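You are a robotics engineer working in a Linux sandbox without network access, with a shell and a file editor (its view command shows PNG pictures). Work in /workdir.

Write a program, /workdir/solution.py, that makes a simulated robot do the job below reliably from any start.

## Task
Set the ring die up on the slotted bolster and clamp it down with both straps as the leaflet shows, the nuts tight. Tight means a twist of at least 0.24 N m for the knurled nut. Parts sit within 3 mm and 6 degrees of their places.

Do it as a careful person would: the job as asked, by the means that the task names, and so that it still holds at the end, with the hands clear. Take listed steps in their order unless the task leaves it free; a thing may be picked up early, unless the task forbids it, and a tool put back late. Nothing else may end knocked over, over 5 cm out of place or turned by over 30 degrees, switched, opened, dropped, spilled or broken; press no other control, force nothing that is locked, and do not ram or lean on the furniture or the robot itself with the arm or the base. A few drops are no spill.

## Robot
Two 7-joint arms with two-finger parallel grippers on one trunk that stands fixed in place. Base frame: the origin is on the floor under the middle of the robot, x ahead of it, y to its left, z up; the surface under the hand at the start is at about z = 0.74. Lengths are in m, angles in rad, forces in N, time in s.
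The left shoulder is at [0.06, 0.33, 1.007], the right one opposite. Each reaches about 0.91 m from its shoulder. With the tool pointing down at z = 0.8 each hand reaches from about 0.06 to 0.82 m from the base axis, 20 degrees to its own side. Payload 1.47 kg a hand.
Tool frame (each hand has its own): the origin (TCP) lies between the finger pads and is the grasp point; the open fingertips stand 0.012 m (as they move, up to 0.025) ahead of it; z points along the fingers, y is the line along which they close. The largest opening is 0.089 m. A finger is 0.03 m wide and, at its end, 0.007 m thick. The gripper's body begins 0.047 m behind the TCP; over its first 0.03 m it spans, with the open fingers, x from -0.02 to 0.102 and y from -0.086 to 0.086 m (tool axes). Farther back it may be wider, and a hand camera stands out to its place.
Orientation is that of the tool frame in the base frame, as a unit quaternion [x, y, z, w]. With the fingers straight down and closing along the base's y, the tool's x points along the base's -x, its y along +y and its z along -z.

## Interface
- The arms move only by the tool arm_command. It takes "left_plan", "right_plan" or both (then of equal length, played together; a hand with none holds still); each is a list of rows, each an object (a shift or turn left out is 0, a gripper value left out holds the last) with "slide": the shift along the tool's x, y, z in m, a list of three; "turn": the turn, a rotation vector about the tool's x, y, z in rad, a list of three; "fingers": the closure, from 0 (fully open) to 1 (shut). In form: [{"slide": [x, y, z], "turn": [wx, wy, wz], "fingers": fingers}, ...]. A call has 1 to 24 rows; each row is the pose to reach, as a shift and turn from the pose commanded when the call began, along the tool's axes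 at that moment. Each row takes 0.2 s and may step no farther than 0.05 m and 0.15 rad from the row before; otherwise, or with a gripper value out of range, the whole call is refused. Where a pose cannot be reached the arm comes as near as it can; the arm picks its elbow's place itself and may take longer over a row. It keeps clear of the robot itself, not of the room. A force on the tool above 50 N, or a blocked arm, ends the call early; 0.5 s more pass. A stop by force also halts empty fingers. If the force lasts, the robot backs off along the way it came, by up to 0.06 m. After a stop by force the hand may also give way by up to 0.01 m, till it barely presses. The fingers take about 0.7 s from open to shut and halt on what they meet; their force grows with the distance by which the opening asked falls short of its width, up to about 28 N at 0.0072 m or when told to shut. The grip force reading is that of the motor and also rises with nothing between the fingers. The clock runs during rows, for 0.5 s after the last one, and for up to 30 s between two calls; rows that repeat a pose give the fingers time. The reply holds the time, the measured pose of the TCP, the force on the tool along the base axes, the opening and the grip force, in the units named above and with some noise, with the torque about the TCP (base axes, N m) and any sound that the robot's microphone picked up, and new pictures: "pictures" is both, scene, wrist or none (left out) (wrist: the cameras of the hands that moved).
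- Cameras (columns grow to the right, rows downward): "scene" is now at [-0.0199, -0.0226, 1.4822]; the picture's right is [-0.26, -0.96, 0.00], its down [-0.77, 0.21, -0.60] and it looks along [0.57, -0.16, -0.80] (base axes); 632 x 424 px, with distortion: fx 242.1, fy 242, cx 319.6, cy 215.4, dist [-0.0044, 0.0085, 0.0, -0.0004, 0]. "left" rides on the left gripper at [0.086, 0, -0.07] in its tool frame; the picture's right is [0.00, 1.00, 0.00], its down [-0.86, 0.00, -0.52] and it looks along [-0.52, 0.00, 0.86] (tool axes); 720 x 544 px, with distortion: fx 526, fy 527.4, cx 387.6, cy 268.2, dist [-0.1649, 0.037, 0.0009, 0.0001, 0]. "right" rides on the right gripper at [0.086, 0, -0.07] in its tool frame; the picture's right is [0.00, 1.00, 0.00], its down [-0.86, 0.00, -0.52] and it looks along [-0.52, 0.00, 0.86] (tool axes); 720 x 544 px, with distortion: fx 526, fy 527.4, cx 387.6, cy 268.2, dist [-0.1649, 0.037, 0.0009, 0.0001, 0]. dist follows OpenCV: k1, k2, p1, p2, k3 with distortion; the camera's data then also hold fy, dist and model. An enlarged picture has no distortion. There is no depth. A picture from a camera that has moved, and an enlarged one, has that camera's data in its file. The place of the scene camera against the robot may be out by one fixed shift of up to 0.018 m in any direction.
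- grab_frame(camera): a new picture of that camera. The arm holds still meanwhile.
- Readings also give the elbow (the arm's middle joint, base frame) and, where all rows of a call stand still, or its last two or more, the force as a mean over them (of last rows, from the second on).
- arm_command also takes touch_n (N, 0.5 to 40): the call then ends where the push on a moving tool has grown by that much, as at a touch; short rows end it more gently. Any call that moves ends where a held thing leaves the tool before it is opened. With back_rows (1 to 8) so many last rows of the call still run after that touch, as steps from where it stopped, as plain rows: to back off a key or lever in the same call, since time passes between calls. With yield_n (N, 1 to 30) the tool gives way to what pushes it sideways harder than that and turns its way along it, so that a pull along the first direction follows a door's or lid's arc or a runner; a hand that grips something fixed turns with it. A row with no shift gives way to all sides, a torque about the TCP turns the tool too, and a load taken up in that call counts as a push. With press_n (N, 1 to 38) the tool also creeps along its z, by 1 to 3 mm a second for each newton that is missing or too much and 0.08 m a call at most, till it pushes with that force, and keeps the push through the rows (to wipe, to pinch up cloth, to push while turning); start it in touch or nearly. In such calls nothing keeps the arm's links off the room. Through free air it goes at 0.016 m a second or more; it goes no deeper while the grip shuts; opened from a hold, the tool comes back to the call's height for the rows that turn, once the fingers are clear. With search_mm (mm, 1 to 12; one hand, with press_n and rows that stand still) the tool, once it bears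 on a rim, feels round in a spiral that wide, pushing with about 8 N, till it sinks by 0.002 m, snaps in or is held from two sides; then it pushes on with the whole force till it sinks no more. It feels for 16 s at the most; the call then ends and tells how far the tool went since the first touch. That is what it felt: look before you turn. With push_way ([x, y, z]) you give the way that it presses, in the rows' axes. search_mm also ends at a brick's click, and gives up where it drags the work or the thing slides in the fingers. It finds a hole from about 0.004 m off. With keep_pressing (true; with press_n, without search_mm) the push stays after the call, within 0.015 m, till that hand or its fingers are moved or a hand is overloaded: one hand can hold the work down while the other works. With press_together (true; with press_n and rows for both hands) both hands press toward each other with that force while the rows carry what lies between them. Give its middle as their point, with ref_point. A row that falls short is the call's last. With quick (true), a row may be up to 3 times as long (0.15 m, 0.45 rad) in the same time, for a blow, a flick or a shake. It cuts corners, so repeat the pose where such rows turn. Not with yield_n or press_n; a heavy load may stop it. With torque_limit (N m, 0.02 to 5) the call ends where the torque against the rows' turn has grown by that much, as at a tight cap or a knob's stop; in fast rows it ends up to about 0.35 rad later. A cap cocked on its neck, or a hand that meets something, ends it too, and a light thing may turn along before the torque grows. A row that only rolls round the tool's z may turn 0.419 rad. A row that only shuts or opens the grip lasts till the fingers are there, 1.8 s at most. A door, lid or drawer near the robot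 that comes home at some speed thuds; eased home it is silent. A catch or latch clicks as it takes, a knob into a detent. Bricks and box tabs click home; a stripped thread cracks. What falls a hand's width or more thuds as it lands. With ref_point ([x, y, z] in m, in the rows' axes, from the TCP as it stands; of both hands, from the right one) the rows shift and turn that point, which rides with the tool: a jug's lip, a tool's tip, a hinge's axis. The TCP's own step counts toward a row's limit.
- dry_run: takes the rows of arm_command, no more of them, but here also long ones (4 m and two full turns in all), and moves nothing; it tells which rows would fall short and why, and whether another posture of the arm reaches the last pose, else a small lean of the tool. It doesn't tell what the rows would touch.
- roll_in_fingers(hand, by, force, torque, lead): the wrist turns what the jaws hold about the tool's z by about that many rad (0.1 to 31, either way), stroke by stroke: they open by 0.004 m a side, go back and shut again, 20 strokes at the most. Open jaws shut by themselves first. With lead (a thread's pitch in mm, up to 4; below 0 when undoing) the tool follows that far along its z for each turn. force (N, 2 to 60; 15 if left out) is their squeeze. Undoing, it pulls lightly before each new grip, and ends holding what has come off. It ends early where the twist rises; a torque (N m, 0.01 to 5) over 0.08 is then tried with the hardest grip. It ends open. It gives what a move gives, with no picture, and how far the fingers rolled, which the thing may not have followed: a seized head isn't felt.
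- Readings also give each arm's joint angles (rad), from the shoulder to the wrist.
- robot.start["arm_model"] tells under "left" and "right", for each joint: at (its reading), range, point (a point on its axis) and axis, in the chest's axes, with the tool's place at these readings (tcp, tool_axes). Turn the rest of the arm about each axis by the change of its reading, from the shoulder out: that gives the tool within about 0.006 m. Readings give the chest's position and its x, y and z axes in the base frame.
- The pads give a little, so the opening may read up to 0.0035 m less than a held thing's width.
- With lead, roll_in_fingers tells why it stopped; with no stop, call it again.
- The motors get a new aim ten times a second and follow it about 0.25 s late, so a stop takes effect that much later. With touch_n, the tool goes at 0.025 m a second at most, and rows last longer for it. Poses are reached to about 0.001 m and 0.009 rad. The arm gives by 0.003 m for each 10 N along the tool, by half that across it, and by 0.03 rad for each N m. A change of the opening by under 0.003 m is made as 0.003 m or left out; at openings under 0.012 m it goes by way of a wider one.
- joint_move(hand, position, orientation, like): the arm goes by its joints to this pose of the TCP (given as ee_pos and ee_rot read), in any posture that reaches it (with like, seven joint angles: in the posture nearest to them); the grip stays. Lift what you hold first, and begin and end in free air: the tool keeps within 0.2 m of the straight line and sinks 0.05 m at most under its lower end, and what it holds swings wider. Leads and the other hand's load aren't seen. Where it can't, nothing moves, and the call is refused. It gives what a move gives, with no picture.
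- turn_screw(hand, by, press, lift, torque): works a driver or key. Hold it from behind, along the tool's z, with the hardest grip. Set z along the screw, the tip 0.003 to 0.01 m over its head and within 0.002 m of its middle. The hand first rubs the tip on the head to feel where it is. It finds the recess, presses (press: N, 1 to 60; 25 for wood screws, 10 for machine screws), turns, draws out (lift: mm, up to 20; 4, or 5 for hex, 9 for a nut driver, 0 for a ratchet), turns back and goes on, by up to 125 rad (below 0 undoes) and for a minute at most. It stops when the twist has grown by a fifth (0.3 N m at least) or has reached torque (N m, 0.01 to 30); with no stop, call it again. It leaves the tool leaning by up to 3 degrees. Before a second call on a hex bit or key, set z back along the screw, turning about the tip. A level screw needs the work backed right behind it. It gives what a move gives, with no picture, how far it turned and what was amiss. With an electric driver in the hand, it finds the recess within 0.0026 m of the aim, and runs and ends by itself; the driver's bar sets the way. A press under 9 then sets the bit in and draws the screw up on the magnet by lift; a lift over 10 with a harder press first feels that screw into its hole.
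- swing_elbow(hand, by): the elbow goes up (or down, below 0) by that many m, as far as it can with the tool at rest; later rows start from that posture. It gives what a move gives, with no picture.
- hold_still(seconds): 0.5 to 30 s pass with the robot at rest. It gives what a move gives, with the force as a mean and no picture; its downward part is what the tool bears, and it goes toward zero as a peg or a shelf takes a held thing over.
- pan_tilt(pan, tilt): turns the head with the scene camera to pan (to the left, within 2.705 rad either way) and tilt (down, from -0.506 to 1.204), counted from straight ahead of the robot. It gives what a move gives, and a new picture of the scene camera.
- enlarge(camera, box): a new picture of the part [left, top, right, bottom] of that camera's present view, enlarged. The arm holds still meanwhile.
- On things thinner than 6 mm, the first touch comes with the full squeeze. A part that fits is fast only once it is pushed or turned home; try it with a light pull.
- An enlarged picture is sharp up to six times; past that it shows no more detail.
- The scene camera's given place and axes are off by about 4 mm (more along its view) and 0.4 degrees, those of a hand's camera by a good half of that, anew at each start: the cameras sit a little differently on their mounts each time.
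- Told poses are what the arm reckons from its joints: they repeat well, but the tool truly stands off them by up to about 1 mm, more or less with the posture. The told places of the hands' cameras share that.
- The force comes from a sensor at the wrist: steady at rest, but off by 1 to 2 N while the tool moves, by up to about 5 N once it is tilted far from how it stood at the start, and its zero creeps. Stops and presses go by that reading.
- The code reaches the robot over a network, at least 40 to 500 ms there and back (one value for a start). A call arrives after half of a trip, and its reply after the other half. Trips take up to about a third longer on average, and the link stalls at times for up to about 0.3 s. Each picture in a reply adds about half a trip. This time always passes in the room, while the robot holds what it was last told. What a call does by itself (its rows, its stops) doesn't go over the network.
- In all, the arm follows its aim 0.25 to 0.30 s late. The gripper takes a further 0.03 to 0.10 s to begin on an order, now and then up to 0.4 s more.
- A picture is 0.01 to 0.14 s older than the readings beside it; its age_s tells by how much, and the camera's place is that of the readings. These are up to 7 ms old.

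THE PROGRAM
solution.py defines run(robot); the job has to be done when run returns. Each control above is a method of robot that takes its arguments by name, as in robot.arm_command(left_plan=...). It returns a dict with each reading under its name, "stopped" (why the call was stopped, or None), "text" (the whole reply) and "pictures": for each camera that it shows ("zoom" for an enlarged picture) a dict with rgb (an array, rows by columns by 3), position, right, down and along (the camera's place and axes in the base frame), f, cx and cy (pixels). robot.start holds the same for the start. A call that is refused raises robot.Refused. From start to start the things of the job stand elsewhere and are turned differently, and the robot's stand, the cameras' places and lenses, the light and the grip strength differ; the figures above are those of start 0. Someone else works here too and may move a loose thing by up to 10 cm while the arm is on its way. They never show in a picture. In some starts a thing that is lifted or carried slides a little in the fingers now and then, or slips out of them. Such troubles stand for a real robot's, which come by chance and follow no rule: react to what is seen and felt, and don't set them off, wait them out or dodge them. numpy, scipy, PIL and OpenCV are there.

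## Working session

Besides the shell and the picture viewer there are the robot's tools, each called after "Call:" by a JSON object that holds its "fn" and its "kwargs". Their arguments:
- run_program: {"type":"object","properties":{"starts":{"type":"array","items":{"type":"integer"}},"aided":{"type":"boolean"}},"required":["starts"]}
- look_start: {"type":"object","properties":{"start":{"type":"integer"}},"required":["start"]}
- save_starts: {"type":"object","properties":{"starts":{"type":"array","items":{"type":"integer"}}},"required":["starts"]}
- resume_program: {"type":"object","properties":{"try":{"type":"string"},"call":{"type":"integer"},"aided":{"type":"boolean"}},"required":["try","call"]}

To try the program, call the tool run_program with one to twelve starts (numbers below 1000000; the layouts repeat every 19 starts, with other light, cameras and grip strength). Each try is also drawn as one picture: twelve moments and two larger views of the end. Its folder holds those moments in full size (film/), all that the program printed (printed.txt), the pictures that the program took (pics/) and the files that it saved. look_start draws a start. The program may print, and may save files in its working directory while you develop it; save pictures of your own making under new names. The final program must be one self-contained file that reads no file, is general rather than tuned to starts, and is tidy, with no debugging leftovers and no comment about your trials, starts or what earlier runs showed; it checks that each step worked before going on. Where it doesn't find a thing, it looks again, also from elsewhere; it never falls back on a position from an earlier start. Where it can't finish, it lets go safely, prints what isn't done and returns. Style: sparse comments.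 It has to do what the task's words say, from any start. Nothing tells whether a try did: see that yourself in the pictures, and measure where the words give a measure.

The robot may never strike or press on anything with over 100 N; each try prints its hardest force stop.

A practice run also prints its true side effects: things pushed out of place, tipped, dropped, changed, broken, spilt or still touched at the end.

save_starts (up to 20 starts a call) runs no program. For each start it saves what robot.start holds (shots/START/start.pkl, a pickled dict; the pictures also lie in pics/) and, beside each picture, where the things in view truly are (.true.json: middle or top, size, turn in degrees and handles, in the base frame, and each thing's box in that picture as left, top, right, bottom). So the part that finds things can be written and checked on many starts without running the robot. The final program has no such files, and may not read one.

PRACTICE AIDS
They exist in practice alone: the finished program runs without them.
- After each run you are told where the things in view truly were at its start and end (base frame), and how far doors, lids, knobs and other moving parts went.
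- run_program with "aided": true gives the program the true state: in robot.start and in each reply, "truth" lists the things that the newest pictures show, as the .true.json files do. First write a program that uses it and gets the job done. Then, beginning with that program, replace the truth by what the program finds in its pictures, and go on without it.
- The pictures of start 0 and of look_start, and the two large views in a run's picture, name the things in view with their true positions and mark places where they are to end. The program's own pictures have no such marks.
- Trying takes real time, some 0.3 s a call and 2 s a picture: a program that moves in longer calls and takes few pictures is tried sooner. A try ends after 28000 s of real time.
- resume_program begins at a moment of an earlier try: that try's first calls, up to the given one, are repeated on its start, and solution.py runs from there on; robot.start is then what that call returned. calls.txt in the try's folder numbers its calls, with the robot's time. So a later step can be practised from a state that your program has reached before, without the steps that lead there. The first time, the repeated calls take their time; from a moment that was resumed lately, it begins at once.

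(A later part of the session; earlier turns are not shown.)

```bash
cd /workdir && ls && wc -l src/*.py && cat runs/015_start1/log.txt | head -200
```

```text
__pycache__
build.sh
dbg
devcam.py
devlib.py
mont.py
pics
runs
shots
solution.py
src
start0
survey_dev.py
  218 src/a_geom.py
  206 src/b_cam.py
  275 src/c_bench.py
  151 src/d_arm.py
  423 src/e_job.py
   31 src/z_dev.py
 1304 total
19 p6 cal [ 539.1 -159.3  740.3] 0.90 [2.8 0.3 0.4] [1.1 2.  1.2]
21 p7 see bolt [3.3 0.2 0. ] 0.84
25 p8 hold bolt room 6.00 gap 9.70 27.20 [-0.5  0.  70.1] seen [ 0.3 -0.2  0. ] [ 0.  -0.   5.8] 0.74
27 p9  carry [-0.2  0.3  0. ] [ 0.  -0.   5.3] 0.82 9.70
29 p9  down [ 0.4 -0.4] [0.1 0.  0.3] [-0.6  0.1  0.3]
31 p9  slid [ 1.1  0.4 -0.2] [-4.4 -1.2  1.3]
34 p10  sits bolt [-0.   0.4] 0.66 0.81
36 p11 see bolt [-1.2  0.1  0. ] 0.24
36 p11 lost bolt [ 673.8 -166.2  740.3]
36 p11 found bolt [ 669.7 -167.5  740.3] 1.00 0.86
36 p11 TROUBLE the bolt is not where it was
41 p13 see bolt [ 0.4 -0.3  0. ] 0.85
45 p14 hold bolt room 6.00 gap 9.70 27.80 [ 0.1  0.1 69.7] seen [-0.1 -0.   0. ] [0.  0.  0.5] 0.81
47 p15  carry [0.6 0.1 0. ] [ 0.  -0.   4.8] 0.78 9.70
49 p15  down [0.4 0.2] [0.1 0.6 0.2] [-0.9 -0.2  1.7]
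51 p15  slid [0.2 0.7 0. ] [-3.6 -0.5  0.4]
54 p16  sits bolt [-0.7  0.3] 0.59 0.82
56 p17 see holder [3.9 1.8 0. ] 0.91
60 p18 hold holder room 6.00 gap 56.00 28.30 [ 0.3  0.  25.5] seen [0.2 0.3 0. ] [-0.   0.  -0.2] 0.87
62 p19  carry [ 0.2 -0.2  0. ] [-0.  -0.   0.8] 0.82 56.00
64 p19  down [-0.1 -0.2] [ 0.1  0.2 -0.1] [ 0.   0.  -5.3]
67 p20  sits holder [-0.2  0.5] 0.19 0.85
69 p21 see die [-0.   1.1  0. ] 0.80
73 p22 hold die room 6.00 gap 29.60 28.00 [ 0.3  0.  44.3] seen [-0.2 -0.1  0. ] [-0. -0. -0.] 0.66
75 p23  carry [-0.  -0.2  0. ] [ 0.  0. -0.] 0.68 29.60
75 p23  guide [-0.1  9.1 27.5] 0.91
77 p23  down [-0.2 -0.3] [  0.8   0.3 -15.5] [ 0.3  1.6 -2.1]
78 p23  search [ 5.5 -0.3 -8.8] [ 0.4  0.7 -0.8] 28.90  it sank and bears again, or is held from two
78 p23 TROUBLE the die did not go in
83 p24 put down [ 1.  -0.5  1.2]
86 p25 see die [-0.  -3.7  0. ] 0.39
86 p25 lost die [ 646.  -153.5  740.3]
86 p25 found die [ 646.1 -158.2  740.3] 1.00 0.69
88 p26 see die [ 0.2 -0.4  0. ] 0.77
92 p27 hold die room 6.00 gap 29.30 27.80 [-0.3  0.  45. ] seen [0.2 0.1 0. ] [-0.  0. -0.] 0.66
94 p28  carry [-0.3  0.   0. ] [ 0. -0. -0.] 0.67 29.30
94 p28  guide [-0.2  9.  27.4] 0.90
96 p28  down [ 0.4 -0.4] [-0.   0.8  0.1] [0.  0.3 0.3]
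99 p29  sits die [-0.5  0.8] 0.00 0.81
101 p30 see heel [3.2 1.3 0. ] 0.82
105 p31 hold heel room 6.00 gap 35.90 27.30 [ 0.1 -0.  31. ] seen [0.2 0.8 0. ] [0.  0.  0.4] 0.83
107 p32  carry [ 0.3  0.2 -0. ] [0.  0.  0.5] 0.79 35.90
109 p32  down [-0.1 -0.4] [0.  0.5 0. ] [ 0.2 -0.2  0.3]
112 p33  sits heel [-0.7  0.1] 0.32 0.59
114 p34 see heel [-0.1  0.1  0. ] 0.84
118 p35 hold heel room 6.00 gap 35.90 28.20 [-0.1 -0.  31.7] seen [0.3 0.  0. ] [ 0.  -0.  -0.1] 0.81
120 p36  carry [-0.   1.1  0. ] [0.  0.  0.5] 0.81 35.90
122 p36  down [-0.4  0.1] [0.1 0.8 0.2] [ 0.2 -0.1  0.4]
125 p37  sits heel [-1.   0.5] 1.25 0.63
127 p38 see strap [0. 0. 0.] 0.00
127 p38 lost strap [371.2   7.1 740.3]
127 p38 TROUBLE the strap is not where it was
142 p44 found strap [ 609.9 -331.1  740.3] 1.00 0.77
144 p45 see strap [ 0. -0.  0.] 0.86
148 p46 hold strap room 6.00 gap 30.00 28.40 [ 0.2 -0.  26.7] seen [ 0.2  0.1 -0. ] [ 0.   0.  -0.2] 0.74
150 p47  carry [0.2 0.  0. ] [-0.   0.  -0.1] 0.73 30.00
150 p47  guide [72.3  9.1  7.9] 0.71
153 p47  down [ 0.8 -0. ] [ 0.   0.3 -0.2] [ 0.4  0.  -1.9]
156 p48  sits strap [-0.3  0.8] 0.26 0.85
158 p49 see strap [ 0.6 -0.2  0. ] 0.89
162 p50 hold strap room 6.00 gap 30.00 27.80 [ 0.3  0.  27.3] seen [-0.4 -0.2  0. ] [ 0.   0.  -1.2] 0.77
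164 p51  carry [0.2 0.5 0. ] [ 0.   0.  -1.3] 0.73 30.00
164 p51  guide [-72.5   9.2   7.9] 0.83
167 p51  down [0.6 0. ] [ 0.1 -0.  -0.1] [-0.2 -0.1 -2.2]
170 p52  sits strap [-0.4  0.8] 0.15 0.83
172 p53 see washer [-0.   0.5  0. ] 0.86
176 p54 hold washer room 6.00 gap 26.00 28.40 [-0.9  0.  26.4] seen [0.1 0.1 0. ] [-0. -0. -0.] 0.85
178 p55  carry [0.3 0.1 0. ] [ 0. -0. -0.] 0.82 26.00
178 p55  guide [71.9  9.2  7.9] 0.88
180 p55  down [0.3 0.1] [ 0.1  0.6 -0.1] [0.1 0.1 0.2]
183 p56  sits washer [-0.4  0.6] 0.00 0.97
185 p57 see washer [-0.7  0.4  0. ] 0.92
187 p58 see washer [-0.1  0.1  0. ] 0.95
191 p59 hold washer room 6.00 gap 25.60 27.80 [-0.2  0.  26.8] seen [-0.  -0.1  0. ] [-0.  0.  0.] 0.80
193 p60  carry [ 0.  -0.2  0. ] [-0. -0.  0.] 0.78 25.60
193 p60  guide [-72.7   9.2   7.9] 0.88
195 p60  down [ 0.3 -0.5] [-0.1  0.3  0. ] [0.4 0.2 0.4]
198 p61  sits washer [-1.1  0.8] 0.00 0.91
200 p62 see nut [-3.7 -1.8  0. ] 0.88
204 p63 hold nut room 6.00 gap 34.00 27.90 [-0.2 -0.  28.5] seen [0.4 0.1 0. ] [-0.   0.  -0.3] 0.72
206 p64  carry [ 0.  -0.3  0. ] [-0.   0.  -0.4] 0.73 34.00
206 p64  guide [72.6  8.5  8. ] 0.61
208 p64  down [0.2 0.1] [ 0.8  0.2 -8.4] [0.5 0.1 0.2]
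209 p64  roll 70.60 18.85 None
210 p64  roll 68.70 15.71 None
211 p64  roll 69.60 3.61 the twist at the wrist rose to the torque asked for
214 p65  sits nut [-0.2 -1.4] 0.00 0.89
216 p66 see nut [ 0.2 -0.5  0. ] 0.87
220 p67 hold nut room 6.00 gap 33.30 28.00 [ 0.2  0.  28.8] seen [-0.  -0.2  0. ] [ 0.  -0.  -0.4] 0.80
222 p68  carry [0.4 0.3 0. ] [ 0.   0.  -0.3] 0.77 33.30
222 p68  guide [-72.4   9.3   7.9] 0.83
224 p68  down [ 0.2 -0.3] [ 1.   0.1 -8.3] [0.1 0.  0.3]
225 p68  roll 72.50 10.46 None
226 p68  roll 70.70 15.36 None
227 p68  roll 68.60 11.69 the twist at the wrist rose to the torque asked for
230 p69  sits nut [ 0.3 -2.9] 0.00 0.85
230 p69 real time 1245.39
```

```bash
cd /workdir && cat src/a_geom.py src/b_cam.py
```

```text
"""Set the ring die up on the slotted bolster and clamp it with both straps."""
from collections import namedtuple
from functools import cached_property
from itertools import product

import cv2
import numpy as np
from numpy.lib.stride_tricks import sliding_window_view
from scipy.spatial.transform import Rotation

MM = 1e-3
PI = np.pi


# ---------------------------------------------------------------- frames

def wrap(angle, period=2 * PI):
    return (angle + period / 2) % period - period / 2


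def frame(position=(0, 0, 0), turn=(0, 0, 0)):
    T = np.eye(4)
    T[:3, :3] = cv2.Rodrigues(np.asarray(turn, float))[0]
    T[:3, 3] = position
    return T


def level(position, yaw=0.0):
    return frame(position, (0, 0, yaw))


def inverse(T):
    out = np.eye(4)
    out[:3, :3] = T[:3, :3].T
    out[:3, 3] = -T[:3, :3].T @ T[:3, 3]
    return out


def apply(T, points):
    return np.asarray(points, float) @ T[:3, :3].T + T[:3, 3]


def turn_of(T):
    return Rotation.from_matrix(T[:3, :3]).as_rotvec()


def yaw_of(T):
    return np.arctan2(T[1, 0], T[0, 0])


def shifted(T, by):
    return frame(by) @ T


def raised(T, by):
    return shifted(T, (0, 0, by))


def apart(A, B):
    return np.linalg.norm(A[:2, 3] - B[:2, 3])


def unit(v):
    return v / (np.linalg.norm(v, axis=-1, keepdims=True) + 1e-12)


# ---------------------------------------------------------------- shapes (given in mm, kept in m)

def oblong(length, width, corner=0.0, at=(0, 0)):
    a, b, c = length / 2, width / 2, corner
    half = [(a, c - b), (a, b - c), (a - c, b), (c - a, b)] if c else [(a, -b), (a, b)]
    return np.vstack([half, -np.array(half)]) + at


def circle(radius, at=(0, 0), stretch=0.0):
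    angle = (np.arange(24) + 0.5) * PI / 12
    points = 1.006 * radius * np.c_[np.cos(angle), np.sin(angle)]
    points[:, 0] += stretch * np.sign(points[:, 0])
    return points + at


def sides(outline):
    ahead = np.roll(outline, -1, 0)
    along = unit(ahead - outline)
    return zip(outline, ahead, np.c_[along[:, 1], -along[:, 0]])


class Shape:
    """Convex blocks and the edges that a camera sees of them."""

    def __init__(self, spacing=2.5, rough=0.0):
        self.spacing, self.rough = spacing, rough * MM
        self.edges = np.zeros((0, 13))  # point, tangent, the normals of the two faces that meet, chamfer
        self.blocks = []  # (corners, face normals, face offsets)
        self.barrels = []  # (radius, low, high) round the z axis

    def line(self, a, b, face, other, bevel=0.0):
        a, b = np.asarray(a, float), np.asarray(b, float)
        count = max(1, round(np.linalg.norm(b - a) / self.spacing))
        points = a + np.outer((np.arange(count) + 0.5) / count, b - a)
        rest = np.r_[unit(b - a), face, other, bevel * MM]
        self.edges = np.vstack([self.edges, np.c_[points * MM, np.tile(rest, (count, 1))]])

    def rim(self, outline, z, bevel=0.0, facing=1, wall=0):
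        """A level outline; its wall looks outward (1), inward (-1) or does not count."""
        for a, b, n in sides(outline):
            self.line((*a, z), (*b, z), (0, 0, facing), (*(wall * n), 0), bevel)
        return self

    def bore(self, outline, height, bevel):
        return self.rim(outline, height, bevel, 1, -1).rim(outline, 0, bevel, -1, -1)

    def block(self, outline, low, high):
        normals = np.array([(*n, 0) for _, _, n in sides(outline)] + [(0, 0, 1), (0, 0, -1)])
        corners = np.array([(*p, z) for p in outline for z in (low, high)]) * MM
        self.blocks.append((corners, normals, (corners @ normals.T).max(0)))
        return self

    def prism(self, outline, low, high, bevel, foot=None):
        if len(outline) == 4:
            faces = list(sides(outline))
            for (corner, _, n), (_, _, m) in zip(faces, np.roll(faces, 1, 0)):
                self.line((*corner, low + 1), (*corner, high - 1), (*n, 0), (*m, 0), bevel)
        self.rim(outline, high, bevel, 1, 1).rim(outline, low, bevel if foot is None else foot, -1, 1)
        return self.block(outline, low, high)

    def barrel(self, radius, low, high, bevel, foot=None):
        self.barrels.append((radius * MM, low * MM, (high - bevel) * MM))
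        return self.prism(circle(radius), low, high, bevel, foot)

    @cached_property
    def corners(self):
        return np.vstack([corners for corners, _, _ in self.blocks])

    @cached_property
    def cloud(self):
        """Points all over the surface."""
        found = [self.corners, self.edges[:, :3]]
        for corners, normals, offsets in self.blocks:
            steps = [np.linspace(a, b, int((b - a) / (1.6 * self.spacing * MM)) + 2)
                     for a, b in zip(corners.min(0), corners.max(0))]
            grid = np.stack(np.meshgrid(*steps), -1).reshape(-1, 3)
            found.append(grid[abs((grid @ normals.T - offsets).max(1) + MM) < 1.01 * MM])
        return np.vstack(found)

    def seen_from(self, eye):
        """Points and tangents of the edges that show from a place in the shape's own frame."""
        e = self.edges
        view = unit(eye - e[:, :3])
        first, second = (view * e[:, 6:9]).sum(1), (view * e[:, 9:12]).sum(1)
        # A chamfer shows by its middle where both faces show, else by its side on the outline.
        side = np.where(np.minimum(first, second) > 0.1, 0.5, (first + second > 0) == (first > second))[:, None]
        points = e[:, :3] - e[:, 12:] * (side * e[:, 6:9] + (1 - side) * e[:, 9:12])
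        found = [np.c_[points, e[:, 3:6]][np.maximum(first, second) > 0.15]]
        distance = np.hypot(eye[0], eye[1])
        for radius, low, high in self.barrels:
            z = np.arange(low + MM, high - 0.5 * MM, self.spacing * MM)
            if distance > max(1.5 * radius, 0.15 * abs(eye[2])):
                for sign in (1, -1):
                    angle = np.arctan2(eye[1], eye[0]) + sign * np.arccos(radius / distance)
                    rows = np.tile([radius * np.cos(angle), radius * np.sin(angle), 0, 0, 0, 1], (len(z), 1))
                    rows[:, 2] = z
                    found.append(rows)
        found = np.vstack(found)
        found = found[~self.hides(eye, found[:, :3], -1.3 * MM)]
        return found[:, :3], found[:, 3:]

    def hides(self, eye, points, margin):
        hidden = np.zeros(len(points), bool)
        for _, normals, offsets in self.blocks:
            room = offsets + margin - normals @ eye
            rate = (points - eye) @ normals.T + 1e-12
            enter = np.where(rate < 0, room / rate, 0).max(1)
            leave = np.where(rate > 0, room / rate, 1).min(1)
            hidden |= np.maximum(enter, 0) < np.minimum(leave, 1)
        return hidden


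TOP = 28  # the bolster's top over the bench
LINE = 9  # the set-up's middle line behind the bolster's middle
SLOT, POCKET, FLOOR, MOUTH = 72, 106, 8, -43
DOWELS = ((20, 19), (-20, -19))


def bolster_shape():
    shape = Shape(3.0).block(oblong(252, 110), 0, TOP)
    outline = [(126, 55), (-126, 55), (-126, -55)]
    for x in (-SLOT, SLOT):
        wall = [(11.4, -55), (11.4, -29), (5.4, -23), (5.4, 14.4)]
        outline += [(x - u, v) for u, v in wall] + [(x + u, v) for u, v in wall[::-1]]
    shape.rim(np.array(outline + [(126, -55)], float), TOP)
    for x in (-POCKET, POCKET):
        shape.rim(oblong(25.6, 37.6, at=(x, LINE)), TOP)
    for x, y in DOWELS:
        shape.block(circle(3, (x, y + LINE)), TOP, TOP + 12)
        shape.rim(circle(2.2, (x, y + LINE))[::2], TOP + 12)
    return shape


def holder_shape():
    shape = Shape().prism(oblong(84, 56, 1.5), 0, 18, 0.4).bore(circle(15.4), 18, 0.35)
    for at in DOWELS:
        shape.bore(circle(3.5, at)[::2], 18, 0.3)
    return shape


SHAPES = {
    'bolster': bolster_shape(),
    'bolt': Shape(2.0).prism(oblong(22, 22, 2), 0, 9, 0.8).barrel(5, 9, 72, 1.1, 0),
    'holder': holder_shape(),
    'die': Shape().barrel(15, 0, 28, 1.2, 0.6).bore(circle(5.6), 28, 0.7),
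    'heel': Shape(2.0).prism(oblong(24, 36), 0, 21, 0.8),
    'strap': Shape().prism(oblong(84, 30, 5), 0, 12, 0.7).bore(circle(5.5, stretch=1.5), 12, 0.7),
    'washer': Shape().barrel(13, 0, 8, 0.5).bore(circle(5.4), 8, 0.4),
    'nut': Shape(rough=0.5).barrel(16.5, 0, 18, 0.2).bore(circle(5.2), 18, 0.25),
}
HEIGHT = {kind: shape.corners[:, 2].max() for kind, shape in SHAPES.items()}
SYMMETRY = {'bolster': 2 * PI, 'bolt': PI / 2, 'holder': PI, 'heel': PI, 'strap': PI, 'die': 0, 'washer': 0, 'nut': 0}


# ---------------------------------------------------------------- pictures

def tip_depth(gap):
    """How far the fingertips stand ahead of the TCP: the fingers swing on links."""
    return np.sqrt(0.055 ** 2 - (gap / 2 - 0.009) ** 2) - 0.030


def finger_shape(gap):
    shape, tip, inner = Shape(), tip_depth(gap) / MM, gap / MM / 2
    for sign in (1, -1):
        shape.block(oblong(32, 8, at=(0, sign * (inner + 4))), tip - 9, tip)
        shape.block(oblong(32, 14, at=(0, sign * (inner + 7))), tip - 50, tip - 8)
        shape.block(oblong(20, 45, at=(0, sign * (inner + 24))), tip - 80, tip - 42)
    return shape


class View:
    """A hand camera's picture, with the place from which it was taken."""

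    def __init__(self, picture, tool, gap, mount=np.eye(4)):
        self.told = frame(picture['position'])
        axes = np.array([picture['right'], picture['down'], picture['along']], float).T
        self.told[:3, :3] = Rotation.from_matrix(axes).as_matrix()
        self.pose = self.told @ mount
        self.focal = np.array([picture['f'], picture.get('fy', picture['f'])])
        self.centre = np.array([picture['cx'], picture['cy']])
        self.dist = np.asarray(picture.get('dist', np.zeros(5)), float)
        self.tool = tool
        self.fingers = finger_shape(gap), tool
        rgb = cv2.GaussianBlur(np.asarray(picture['rgb'], np.float32), (0, 0), 0.7)
        self.size = np.array(rgb.shape[1::-1])
        self.image = np.log(rgb + 12)

    @property
    def eye(self):
        return self.pose[:3, 3]

    def project(self, points, pose=None):
        q = apply(inverse(self.pose if pose is None else pose), points)
        depth = np.maximum(q[..., 2], 1e-3)
        x, y = q[..., 0] / depth, q[..., 1] / depth
        r2 = np.minimum(x * x + y * y, 2.0)
        k1, k2, p1, p2, k3 = self.dist
        gain = 1 + r2 * (k1 + r2 * (k2 + r2 * k3))
        u = x * gain + 2 * p1 * x * y + p2 * (r2 + 2 * x * x)
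        v = y * gain + 2 * p2 * x * y + p1 * (r2 + 2 * y * y)
        return np.stack([u, v], -1) * self.focal + self.centre

    def spot(self, pixel, z):
        """The point at height z that lies behind a pixel."""
        ray = cv2.undistortPoints(((pixel - self.centre) / self.focal).reshape(1, 1, 2), np.eye(3), self.dist)
        ray = self.pose[:3, :3] @ np.append(ray, 1)
        return self.eye + ray * (z - self.eye[2]) / ray[2]

    def inside(self, pixels, border=3):
        return ((pixels > border) & (pixels < self.size - 1 - border)).all(-1)

    def sample(self, pixels, image=None):
        pixels = pixels.astype(np.float32)
        return cv2.remap(self.image if image is None else image, pixels[..., 0], pixels[..., 1],
                         cv2.INTER_LINEAR, borderMode=cv2.BORDER_REPLICATE)

    def shows(self, points, covers=()):
        clear = self.inside(self.project(points))
        for shape, pose in (self.fingers, *covers):
            back = inverse(pose)
            clear &= ~shape.hides(apply(back, self.eye), apply(back, points), 0.7 * MM)
        return clear

    def cover_mask(self, covers, grow=3):
        mask = np.zeros(self.size[::-1], np.uint8)
        for shape, pose in covers:
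            for corners, _, _ in shape.blocks:
                steps = np.linspace(0, 1, 4)[:, None, None]
                points = np.vstack([corners + steps * (np.roll(corners, k, 0) - corners) for k in (1, 2)])
                points = apply(pose, points.reshape(-1, 3))
                points = points[apply(inverse(self.pose), points)[:, 2] > 0.01]
                if len(points):
                    hull = cv2.convexHull(np.clip(self.project(points), -3000, 3000).astype(np.int32))
                    cv2.fillConvexPoly(mask, hull, 1)
        return cv2.dilate(mask, np.ones((2 * grow + 1,) * 2, np.uint8)) > 0

    def directions(self, zoom):
        """The picture's edges at that zoom as complex numbers, with their angles doubled."""
        small = cv2.resize(self.image, None, fx=zoom, fy=zoom, interpolation=cv2.INTER_AREA)
        small = cv2.GaussianBlur(small, (0, 0), 0.6)
        slope = (cv2.Sobel(small, cv2.CV_32F, 1, 0) + 1j * cv2.Sobel(small, cv2.CV_32F, 0, 1)) / 8
        field = (slope ** 2).sum(2)
        field /= abs(field) + 0.035 ** 2
        hidden = cv2.resize(self.cover_mask([self.fingers]).astype(np.uint8), field.shape[::-1]) > 0
        return np.where(hidden, 0, field).astype(np.complex64)

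    def scale(self, point):
        """Pixels for each metre at that point."""
        return self.focal[0] / max(apply(inverse(self.pose), point)[2], 0.02)

    def trace(self, shape, pose, reach, covers=()):
        """For each edge point in sight: the nearest step in the picture, across the edge."""
        points, tangents = shape.seen_from(apply(inverse(pose), self.eye))
        keep = self.shows(apply(pose, points), covers)
        total = max(len(points), 1)
        points, tangents = points[keep], tangents[keep]
        if not len(points):
            return Trace(points, np.zeros((0, 2)), np.zeros((0, 2)), np.zeros(0), np.zeros(0), 0.0)
        pixels = self.project(apply(pose, points))
        along = unit(self.project(apply(pose, points + 1e-4 * tangents)) - pixels)
        across = np.c_[-along[:, 1], along[:, 0]]
        steps = np.arange(-np.ceil(reach) - 1.5, np.ceil(reach) + 1.6, 0.5)
        strips = [self.sample((pixels + t * along)[:, None] + steps[:, None] * across[:, None]) for t in (-1, 0, 1)]
        profile = sum(strips) / 3
        slope = np.linalg.norm(profile[:, 4:] - profile[:, :-4], axis=2)
        slope_along = np.linalg.norm(strips[2] - strips[0], axis=2)[:, 2:-2]
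        steps = steps[2:-2]
        peak = np.zeros(slope.shape, bool)
        peak[:, 1:-1] = (slope[:, 1:-1] >= slope[:, :-2]) & (slope[:, 1:-1] > slope[:, 2:])
        merit = np.clip(slope - slope_along, 0, None)
        merit = peak * merit ** 2 / (merit ** 2 + 0.1 ** 2)
        best = (merit * slope ** 0.3 * np.exp(-0.5 * (steps / reach) ** 2)).argmax(1).clip(1, len(steps) - 2)
        rows = np.arange(len(best))
        a, b, c = (slope[rows, best + k] for k in (-1, 0, 1))
        offset = steps[best] + np.clip(0.25 * (a - c) / (a - 2 * b + c - 1e-9), -0.5, 0.5)
        return Trace(points, pixels + offset[:, None] * across, across, offset, merit[rows, best], len(points) / total)


class Trace:
    def __init__(self, points, pixels, across, offset, weight, share):
        self.points, self.pixels, self.across = points, pixels, across
        self.offset, self.weight, self.share = offset, weight, share

    def miss(self, view, pose, camera=None):
        return ((view.project(apply(pose, self.points), camera) - self.pixels) * self.across).sum(1)

    def support(self, slack):
        if not len(self.weight):
            return 0.0
        return np.mean(np.minimum(1.5 * self.weight, 1) * np.exp(-0.5 * (self.offset / slack) ** 2))


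def robust_step(miss, x, weight, spread, slack):
    """One reweighted Gauss-Newton step; spread is how far each unknown may stray from zero."""
    now = miss(x)
    free = np.flatnonzero(spread)
    J = np.array([(miss(x + 1e-5 * np.eye(len(x))[k]) - now) / 1e-5 for k in free]).T
    w = weight / (1 + (now / slack) ** 2) ** 2
    prior = 1 / spread[free] ** 2
    x = x.copy()
    x[free] -= np.linalg.solve((J.T * w) @ J + np.diag(prior), (J.T * w) @ now + prior * x[free])
    return x


ON_LEVEL = (0.05, 0.05, 0, 0, 0, 0.5)


def fit(view, shape, pose, spread=ON_LEVEL, reach=3 * MM, covers=(), axes=np.eye(4)):
    """Shift and turn a shape (along the given axes) till its edges lie on the picture's.

    Gives the pose, the part of the edges in sight that was found, and the part that is in sight.
    """
    middle = apply(pose, shape.corners.mean(0))
    pivot = axes.copy()
    pivot[:3, 3] = middle
    local = inverse(pivot) @ pose
    scale = view.scale(middle)
    x, spread = np.zeros(6), np.asarray(spread, float)

    def moved(v):
        return pivot @ frame(v[:3], v[3:]) @ local

    for pixels in np.geomspace(max(reach * scale, 2.5), max((0.6 * MM + shape.rough) * scale, 1.5), 4):
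        trace = view.trace(shape, moved(x), pixels, covers)
        if len(trace.points) < 8:
            return pose, 0.0, trace.share
        for _ in range(2):
            x = robust_step(lambda v: trace.miss(view, moved(v)), x, trace.weight, spread, 0.7 * pixels)
    slack = max((0.5 * MM + shape.rough / 2) * scale, 0.9)
    trace = view.trace(shape, moved(x), 2 * slack, covers)
    return moved(x), trace.support(slack), trace.share


def calibrate(views, pose, shift, rise):
    """The camera's true seat on the hand and the bolster's pose, from views of it from several sides."""
    spread = np.r_[[1.5 * MM] * 3, [0.003] * 3, shift, shift, rise, 0.002, 0.002, 5 * shift, [0.4 * MM] * 3 * len(views)]
    x = np.zeros(len(spread))

    def unpack(v):
        mount = frame(v[:3], v[3:6])
        cameras = [shifted(view.told @ mount, by) for view, by in zip(views, v[12:].reshape(-1, 3))]
        return mount, pose @ frame(v[6:9], v[9:12]), cameras

    def miss(v):
        _, bolster, cameras = unpack(v)
        return np.concatenate([t.miss(view, bolster, c) for t, view, c in zip(traces, views, cameras)])

    for reach in (10, 7, 4, 2.5, 1.5):
        mount, bolster, cameras = unpack(x)
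        for view, camera in zip(views, cameras):
            view.pose = camera
        traces = [view.trace(SHAPES['bolster'], bolster, reach) for view in views]
        for _ in range(2):
            x = robust_step(miss, x, np.concatenate([t.weight for t in traces]), spread, 0.7 * reach)
    mount, bolster, _ = unpack(x)
    for view in views:
        view.pose = view.told @ mount
    return mount, level(bolster[:3, 3], yaw_of(bolster)), np.mean([t.support(1.0) for t in traces])
```

```bash
cd /workdir && cat src/c_bench.py
```

```text
# ---------------------------------------------------------------- what stands on the bench

COUNT = {'bolster': 1, 'bolt': 2, 'holder': 1, 'die': 1, 'heel': 2, 'strap': 2, 'washer': 2, 'nut': 2}
WARM = ('holder', 'heel', 'nut')
LEAFLET_WIDTH, LEAFLET_LENGTH, LEAFLET_LEAN = 420, 327, 0.63
CELL = 3 * MM
GRID = np.stack(np.meshgrid(np.arange(0.12, 1.05, CELL), np.arange(-0.75, 0.55, CELL), indexing='ij'), -1)
TILE = 40
ON_BENCH = (0.05, 0.05, 1.5 * MM, 0, 0, 0.5)


def resting(kind, turn):
    pose = frame(turn=turn)
    return raised(pose, -apply(pose, SHAPES[kind].corners)[:, 2].min())


RESTS = {kind: [np.eye(4)] for kind in COUNT}
for fallen, turn in (('bolt', (0, PI / 2 + 0.095, 0)), ('die', (0, PI / 2, 0)), ('nut', (0, PI / 2, 0)),
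                     ('heel', (0, PI / 2, 0)), ('heel', (PI / 2, 0, 0))):
    RESTS[fallen].append(resting(fallen, turn))


class Thing:
    def __init__(self, kind, pose):
        self.kind, self.shape, self.pose = kind, SHAPES[kind], pose
        self.seated = False
        self.score = 0.0
        self.sharpness = 0.0  # pixels a metre in the picture that gave the pose

    @property
    def body(self):
        return self.shape, self.pose

    @property
    def middle(self):
        return apply(self.pose, (0, 0, HEIGHT[self.kind] / 2))

    @property
    def loose(self):
        return not self.seated and self.kind != 'bolster'

    @property
    def upright(self):
        return self.pose[2, 2] > 0.95


class Colours:
    """A view's pixels sorted into the blue bench top, grey steel, and warm brass and paint."""

    def __init__(self, view, blue):
        image = cv2.GaussianBlur(view.image, (0, 0), 1.0)
        chroma = image[..., 2] - image[..., 0]
        fingers = view.cover_mask([view.fingers], 6)
        if blue is None:
            blue = np.percentile(chroma[~fingers], 80)
        like = abs(chroma - blue) < 0.12
        self.blue = np.median(chroma[like]) if like.mean() > 0.1 else blue
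        self.warmth = self.blue - chroma
        self.green = image[..., 1] - (image[..., 0] + image[..., 2]) / 2
        self.light = image.mean(2)
        self.bare = (self.warmth < 0.17) & ~fingers
        self.warm = (self.warmth > 0.62) & ~fingers
        self.grey = ~self.bare & ~self.warm & ~fingers

    def suit(self, kind, mask):
        if kind not in WARM:
            return self.grey[mask].mean() > 0.4 and self.warm[mask].mean() < 0.4
        warm = mask & self.warm
        glare = self.light[mask] > 5.35
        return (self.warm[mask] | glare).mean() > 0.55 and warm.sum() > 0.05 * mask.sum() and \
            (np.median(self.green[warm]) < 0.11) == (kind == 'heel')


def candidates(view, kind, rest, z, wanted):
    """Poses near the wanted pixels at which the outline of a thing, resting so on level z, lies on edges."""
    shape = SHAPES[kind]
    corners = apply(rest, shape.corners)
    middle = corners.mean(0)
    size = max(np.linalg.norm(np.ptp(corners[:, :2], axis=0)), 0.055)
    zoom = min(1.0, 65 / size / view.scale(view.spot(view.centre, z)))
    pad = 4 * TILE
    windows = sliding_window_view(np.pad(view.directions(zoom), pad), (TILE, TILE))[..., ::2, ::2]
    period = SYMMETRY[kind] if rest[2, 2] > 0.9 else 2 * PI
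    yaws = np.arange(0, max(period, 0.01) - 0.001, PI / 30)
    step = TILE / zoom
    for u, v in product(np.arange(0, view.size[0], step), np.arange(0, view.size[1], step)):
        if wanted[max(int(v - step / 4), 0):int(v + 1.25 * step), max(int(u - step / 4), 0):int(u + 1.25 * step)].mean() < 0.03:
            continue
        centre = np.array([u, v]) + step / 2
        place = view.spot(centre, z + middle[2])
        found = []
        for yaw in yaws:
            pose = level(place, yaw) @ shifted(rest, -middle)
            points, tangents = shape.seen_from(apply(inverse(pose), view.eye))
            keep = slice(None, None, len(points) // 90 + 1)
            pixels, ahead = view.project(apply(pose, [points[keep], points[keep] + MM * tangents[keep]]))
            across = -(unit(ahead - pixels) @ (1, 1j)) ** 2
            at = np.clip(np.round((pixels + 0.5) * zoom - 0.5).astype(int) + pad - TILE // 2,
                         0, np.array(windows.shape[1::-1]) - 1)
            score = (across.conj().astype(np.complex64)[:, None, None] * windows[at[:, 1], at[:, 0]]).real.mean(0)
            found.append((score.max(), np.unravel_index(score.argmax(), score.shape), pose))
        score, (row, column), pose = max(found, key=lambda match: match[0])
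        if score > 0.27:
            moved = view.spot(centre + (2 * np.array([column, row]) - TILE // 2) / zoom, place[2])
            yield score, shifted(pose, moved - place)


class Bench:
    def __init__(self):
        self.z = 0.74
        self.things = []
        self.boards = []  # the leaflet, as a shape and its pose
        self.blue = None
        self.doubtful = []  # matches too weak to be trusted while there is more to look at
        self.lost = []  # where things were last known that are not there any more
        self.ground = np.zeros(GRID.shape[:2], np.int8)  # 1 bare, -1 taken, 0 not seen

    def all(self, kind):
        return [thing for thing in self.things if thing.kind == kind]

    @property
    def bolster(self):
        return self.all('bolster')[0]

    def missing(self):
        return [kind for kind, count in COUNT.items() if len(self.all(kind)) < count]

    def bodies(self, without=None):
        return [thing.body for thing in self.things if thing is not without] + self.boards

    def cloud(self, without=None):
        return np.vstack([np.zeros((0, 3))] + [apply(pose, shape.cloud) for shape, pose in self.bodies(without)])

    def cells(self, height=0.0):
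        return np.dstack([GRID, np.full(self.ground.shape, self.z + height)])

    def ground_at(self, points):
        index = np.round((points[..., :2] - GRID[0, 0]) / CELL).astype(int)
        return self.ground[tuple(np.moveaxis(np.clip(index, 0, np.array(self.ground.shape) - 1), -1, 0))]

    def clutter(self):
        """Whatever else is not bare bench top, taken to be as high as a small carton."""
        return self.cells(0.02)[cv2.erode((self.ground < 0).astype(np.uint8), np.ones((2, 2))) > 0]

    def judge(self, view, colours, kind, pose, hidden):
        """Fit a thing to the picture and score it by its edges, colour and surroundings."""
        shifts, reach = ((-0.01, 0, 0.01), 6 * MM) if kind == 'bolster' else ((0,), 3 * MM)
        fits = [fit(view, SHAPES[kind], pose @ frame((x, 0, 0)), ON_BENCH, reach, self.bodies()) for x in shifts]
        seen, support, share = max(fits, key=lambda result: result[1])
        thing = Thing(kind, seen)
        if support < 0.33 or share < 0.6:
            return thing
        scale = view.scale(thing.middle)
        inner, near, far = (view.cover_mask([thing.body], round(grow * scale)) for grow in (0, 3 * MM, 7 * MM))
        around = far & ~near & ~hidden
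        inner &= ~hidden
        if inner.any() and around.any() and colours.suit(kind, inner):
            thing.score = support * np.sqrt(share) * min(1, colours.bare[around].mean() / 0.9) ** 2
        thing.pose, thing.sharpness = sighted(view, seen, kind, pose[2, 3]), scale
        return thing

    def detect(self, view, colours, kinds, rests=None):
        hidden = view.cover_mask([view.fingers] + self.bodies(), 4)
        nearby = cv2.dilate(colours.bare.astype(np.uint8), np.ones((31, 31))) > 0
        found = []
        for kind in kinds:
            wanted = (colours.warm if kind in WARM else colours.grey) & ~hidden & nearby
            for rest in rests[kind] if rests else [np.eye(4)]:
                tried = []
                for score, pose in sorted(candidates(view, kind, rest, self.z, wanted), key=lambda c: -c[0]):
                    if len(tried) < 8 and all(apart(pose, other) > 0.008 for other in tried):
                        tried.append(pose)
                        found.append(self.judge(view, colours, kind, pose, hidden))
                        found[-1].raw = score  #dev
        return found

    def adopt(self, found, least=0.5):
        for thing in sorted(found, key=lambda thing: -thing.score):
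            if 0.35 < thing.score <= least:
                self.doubtful.append(thing)
            elif thing.score > least and thing.kind in self.missing():
                cloud = apply(thing.pose, thing.shape.cloud)
                if all(depth(other.body, cloud) < 3 * MM for other in self.things):
                    self.things.append(thing)
                    log('found', thing.kind, thing.pose[:3, 3] * 1e3, thing.pose[2, 2], thing.score) if self.lost else 0  #dev

    def forget(self, thing):
        log('lost', thing.kind, thing.pose[:3, 3] * 1e3)  #dev
        self.things.remove(thing)
        self.lost.append(thing)
        self.doubtful = []

    def take_in(self, views):
        """Make out the bench from scratch, from pictures that overlap."""
        self.blue = np.median([Colours(view, None).blue for view in views])
        colours = [Colours(view, self.blue) for view in views]
        self.things = []
        for kinds in (['bolster'], [kind for kind in COUNT if kind != 'bolster']):
            self.adopt([thing for pair in zip(views, colours) for thing in self.detect(*pair, kinds)])
        for pair in zip(views, colours):
            self.chart(*pair)
        if self.all('bolster'):
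            self.find_leaflet()
            for pair in zip(views, colours):
                self.chart(*pair)

    def review(self, view, held=None, wanted=None):
        """Bring what is known up to date with a new picture."""
        colours = Colours(view, self.blue)
        for thing in [thing for thing in self.things if thing.loose and thing is not held]:
            covers = self.bodies(thing)
            if thing is not wanted and view.shows(apply(thing.pose, thing.shape.corners), covers).mean() < 0.7:
                continue
            seen, support, _ = fit(view, thing.shape, thing.pose, ON_BENCH, 4 * MM, covers)
            seen, scale = sighted(view, seen, thing.kind, thing.pose[2, 3]), view.scale(thing.middle)
            inner = view.cover_mask([thing.body], 0) & ~view.cover_mask([view.fingers] + covers)
            gone = inner.any() and colours.bare[inner].mean() > 0.4
            log('see', thing.kind, (seen - thing.pose)[:3, 3] * 1e3, support) if thing is wanted else 0  #dev
            if support < 0.42 and (gone or thing is wanted):
                self.forget(thing)
            elif support > 0.42 and (thing is wanted or scale > thing.sharpness):
                thing.pose, thing.sharpness = seen, scale
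        self.adopt(self.detect(view, colours, self.missing(), RESTS))
        self.chart(view, colours)

    def chart(self, view, colours):
        pixels = view.project(self.cells())
        seen = view.inside(pixels) & (apply(inverse(view.pose), self.cells())[..., 2] > 0.05)
        grow = round(2.5 * MM * view.scale(view.spot(view.centre, self.z)))
        hidden = view.cover_mask([view.fingers] + self.bodies(), grow + 2)
        u, v = np.round(pixels[seen]).astype(int).T
        self.ground[seen] = np.where(colours.bare[v, u], 1, np.where(hidden[v, u], self.ground[seen].clip(0), -1))
        for thing in self.things:
            corners = apply(thing.pose, thing.shape.corners)
            if corners[:, 2].min() < self.z + 3 * MM:
                hull = cv2.convexHull(np.round((corners[:, 1::-1] - GRID[0, 0, ::-1]) / CELL).astype(np.int32))
                cv2.fillConvexPoly(self.ground, hull, 1)

    def find_leaflet(self):
        """It leans back from a long straight foot, at which the bare top ends."""
        backed = np.all([np.roll(self.ground, -k, 0) < (k > 3) for k in range(1, 16)], 0)
        foot = GRID[(self.ground > 0) & backed & (abs(GRID[..., 1] - self.bolster.pose[1, 3]) < 0.42)]
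        best = np.zeros((0, 3)), None
        for point, yaw in product(foot[::6], -PI / 2 + np.arange(-0.4, 0.4, 0.015)):
            line = level((*point, self.z), yaw)
            local = apply(inverse(line), np.c_[foot, np.full(len(foot), self.z)])
            local = local[(abs(local[:, 1]) < CELL) & (abs(local[:, 0]) < LEAFLET_WIDTH * MM)]
            if len(local) > len(best[0]):
                best = local, line
        local, line = best
        if len(local) * CELL > 0.1:
            along = np.median(local[:, 0]) + np.arange(-100, 101) * 4 * MM
            bare = self.ground_at(apply(line, np.c_[along, np.full(201, 0.012), np.zeros(201)])) > 0
            low = along[:100][bare[:100]].max(initial=along[0])
            high = along[100:][bare[100:]].min(initial=along[-1])
            low, high = max(low, high - LEAFLET_WIDTH * MM) if bare[100:].any() else low, \
                min(high, low + LEAFLET_WIDTH * MM) if bare[:100].any() else high
            low, high = min(low, local[:, 0].min()), max(high, local[:, 0].max())
            board = Shape(8.0).block(oblong((high - low) / MM + 20, 2), 0, LEAFLET_LENGTH)
            self.boards = [(board, line @ frame(((low + high) / 2, 0, 0), (-LEAFLET_LEAN, 0, 0)))]


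def sighted(view, pose, kind, z):
    """The pose slid along the line of sight to the height z."""
    ray = apply(pose, (0, 0, 0.7 * HEIGHT[kind] if kind != 'bolt' else 0.02)) - view.eye
    return shifted(pose, ray * (z - pose[2, 3]) / ray[2])


def depth(body, points):
    """How deep the points reach into a body."""
    shape, pose = body
    points = apply(inverse(pose), points)
    return max((offsets - points @ normals.T).min(1).max() for _, normals, offsets in shape.blocks)
```

```bash
cd /workdir && cat src/d_arm.py src/z_dev.py build.sh
```

```text
# ---------------------------------------------------------------- arms

OPEN = 0.089


class Trouble(Exception):
    """A step that did not work."""


def hand_pose(position, heading, lean=0.0):
    """Fingers down with the camera toward heading; a lean swings the fingertips to the camera's side."""
    return level(position, heading) @ frame(turn=(PI, 0, 0)) @ frame(turn=(0, lean, 0))


def hand_boxes(gap, load=None):
    """The hand as boxes that reach up from an end: middle x, y, half sizes x, y and the end's z (tool axes)."""
    inner, tip = gap / MM / 2, tip_depth(gap) / MM
    knuckle = 51 + 0.84 * inner
    boxes = [(0, 0, 37, 52, -47), (60, 0, 43, 20, -60), (-40, 0, 16, 20, -80), (0, 0, 50, 50, -100)]
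    for outer, half, end in ((inner + 7, 15.5, tip), (inner + 13.5, 15.5, tip - 9),
                             ((inner + 13.5 + knuckle) / 2, 10, tip - 40), (knuckle, 10, tip - 50)):
        boxes += [(0, sign * (outer + inner) / 2, half, (outer - inner) / 2, end) for sign in (1, -1)]
    boxes = np.array(boxes) * MM
    if load is not None:
        low, high = load.min(0), load.max(0)
        boxes = np.vstack([boxes, [*(low + high)[:2] / 2, *(high - low)[:2] / 2, high[2]]])
    return boxes


def distances(pose, boxes, cloud):
    """For each point and box: how far the point lies beside the box, and how far beyond its end."""
    near = cloud[np.linalg.norm(cloud[:, :2] - pose[:2, 3], axis=1) < 0.15]
    q = apply(inverse(pose), near)[:, None]
    beside = np.maximum(abs(q[..., 0] - boxes[:, 0]) - boxes[:, 2], abs(q[..., 1] - boxes[:, 1]) - boxes[:, 3])
    return beside, q[..., 2] - boxes[:, 4]


def clearance(pose, boxes, cloud):
    return np.maximum(*distances(pose, boxes, cloud)).min(initial=1.0)


def lift_needed(pose, boxes, cloud, margin):
    beside, beyond = distances(pose, boxes, cloud)
    return (margin - beyond[beside < margin]).max(initial=0.0)


class Arm:
    def __init__(self, robot, hand):
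        self.robot, self.hand = robot, hand
        self.side = 1 if hand == 'right' else -1
        self.shoulder = np.array([0.06, -0.33 * self.side, 1.007])
        self.mount = np.eye(4)
        self.thing = self.hold = None  # what the fingers hold, and its pose in the tool frame
        self.width = 0.0
        self.note(robot.start)
        self.aim = self.tool  # the pose last commanded, from which rows count

    def note(self, reply):
        self.reply = reply
        self.tool = frame(self.reading('ee_pos'), Rotation.from_quat(self.reading('ee_rot')).as_rotvec())
        self.gap = self.reading('finger_gap')
        return not reply['stopped']

    def reading(self, name):
        return self.reply[f'{self.hand}_{name}']

    def boxes(self, gap=None):
        load = None if self.thing is None else apply(self.hold, self.thing.shape.corners)
        return hand_boxes(max(self.gap, gap or 0), load)

    def bearing(self, position):
        return np.arctan2(position[1] - self.shoulder[1], position[0] - self.shoulder[0])

    def wrist(self, pose):
        return wrap(self.bearing(pose[:3, 3]) - yaw_of(pose))

    def reaches(self, pose):
        along = pose[:3, 2]
        wrist = pose[:3, 3] - 0.247 * along - self.shoulder
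        wrist -= 0.076 * unit(np.cross(np.cross(along, wrist), along))
        return np.linalg.norm(wrist) < 0.638 and abs(self.wrist(pose)) < 2.6

    def route(self, start, goal, step=0.045):
        """Poses along the straight line, turning the way round that the wrist allows."""
        ends = [np.r_[T[:3, 3], self.wrist(T), turn_of(inverse(hand_pose(T[:3, 3], yaw_of(T))) @ T)]
                for T in (start, goal)]
        change = ends[1] - ends[0]
        count = max(1, np.ceil(np.linalg.norm(change[:3]) / step))
        while True:
            states = ends[0] + np.outer(np.arange(count + 1) / count, change)
            poses = [hand_pose(s[:3], self.bearing(s) - s[3]) @ frame(turn=s[4:]) for s in states]
            if max(np.linalg.norm(turn_of(inverse(a) @ b)) for a, b in zip(poses, poses[1:])) < 3 * step:
                return poses[1:]
            count = np.ceil(1.2 * count)

    def play(self, poses, gap=None, **options):
        """Run through the poses; False where the move was stopped."""
        for k in range(0, len(poses), 22):
            steps = [inverse(self.aim) @ pose for pose in poses[k:k + 22]]
            rows = [{'slide': step[:3, 3].tolist(), 'turn': turn_of(step).tolist()} for step in steps]
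            if gap is not None:
                rows[0]['fingers'] = float(np.clip(1 - gap / OPEN, 0, 1))
            if not self.note(self.robot.arm_command(**{self.hand + '_plan': rows}, **options)):
                self.aim = self.tool
                return False
            self.aim = self.aim @ steps[-1]
        return True

    def go(self, *goals, gap=None):
        """Through free air from one goal to the next."""
        poses = [self.aim]
        for goal in goals:
            poses += self.route(poses[-1], goal) + [goal]
        if not self.play(poses[1:], gap):
            raise Trouble(f'the {self.hand} arm {self.reply["stopped"]}')
        error = inverse(self.aim) @ self.tool
        shift, turn = error[:3, 3], turn_of(error)
        share = 1 if np.linalg.norm(shift) > 1.6 * MM or np.linalg.norm(turn) > 0.012 else 0.3
        self.aim = self.aim @ frame(share * shift, share * turn)

    def feel(self, goal, force, speed, **options):
        """Move toward the goal till the push has grown by force; True at a touch."""
        start = self.aim
        way, turn = goal[:3, 3] - start[:3, 3], turn_of(inverse(start) @ goal)
        count = int(max(np.linalg.norm(way) / (0.2 * speed), np.linalg.norm(turn) / 0.05)) + 1
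        poses = [shifted(start, way * t) @ frame(turn=turn * t) for t in np.arange(1, count + 1) / count]
        return not self.play(poses, touch_n=force, **options)

    def search(self, width, force):
        """Feel round on a rim for the way in."""
        self.play([self.aim] * 2, press_n=force, search_mm=width)
        self.aim = self.tool

    def grip(self, gap):
        self.play([self.aim], gap)

    def holds(self):
        return self.thing is not None and self.reading('finger_force') > 5 and self.gap > self.width - 6 * MM

    def jump(self, pose):
        like = [self.side * self.bearing(pose[:3, 3]), 0, 0, 1.7, 0, 1.4, self.side * self.wrist(pose)]
        arrived = self.note(self.robot.joint_move(
            hand=self.hand, position=pose[:3, 3].tolist(),
            orientation=Rotation.from_matrix(pose[:3, :3]).as_quat().tolist(), like=[float(a) for a in like]))
        self.aim = pose if arrived else self.tool

    def look(self):
        self.play([self.aim], pictures='wrist')
        return View(self.reply['pictures'][self.hand], self.tool, self.gap, self.mount)


import pickle, time as _time, builtins as _b
np.set_printoptions(suppress=True, linewidth=200)
_calls = [0, 0]
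_log = []
def log(*items):
    out = ' '.join(str(np.round(np.asarray(i, float), 1)) if isinstance(i, (np.ndarray, list)) else '%.2f' % i if isinstance(i, (float, np.floating)) else str(i) for i in items)
    _log.append(f'{_calls[0]} p{_calls[1]} {out}')
    try:
        open('log.txt', 'w').write('\n'.join(_log) + '\n')
    except OSError:
        pass
    if out.startswith(('TROUBLE', 'DONE')):
        print(_log[-1][:110])
class _Robot:
    def __init__(self, robot):
        self._r, self.start, self.Refused = robot, robot.start, robot.Refused
    def __getattr__(self, name):
        f = getattr(self._r, name)
        def g(*a, **k):
            _calls[0] += 1
            r = f(*a, **k)
            _calls[1] += len(r.get('pictures') or {})
            return r
        return g
_run = run
def run(robot):
    t = _time.time()
    _run(_Robot(robot))
    log('real time', _time.time() - t)
#!/bin/bash
# build.sh [final]
cd /workdir
if [ "$1" = final ]; then cat src/*.py | grep -v '#dev$' > solution.py; else cat src/*.py > solution.py; fi
python3 -m py_compile solution.py && wc -l solution.py
```

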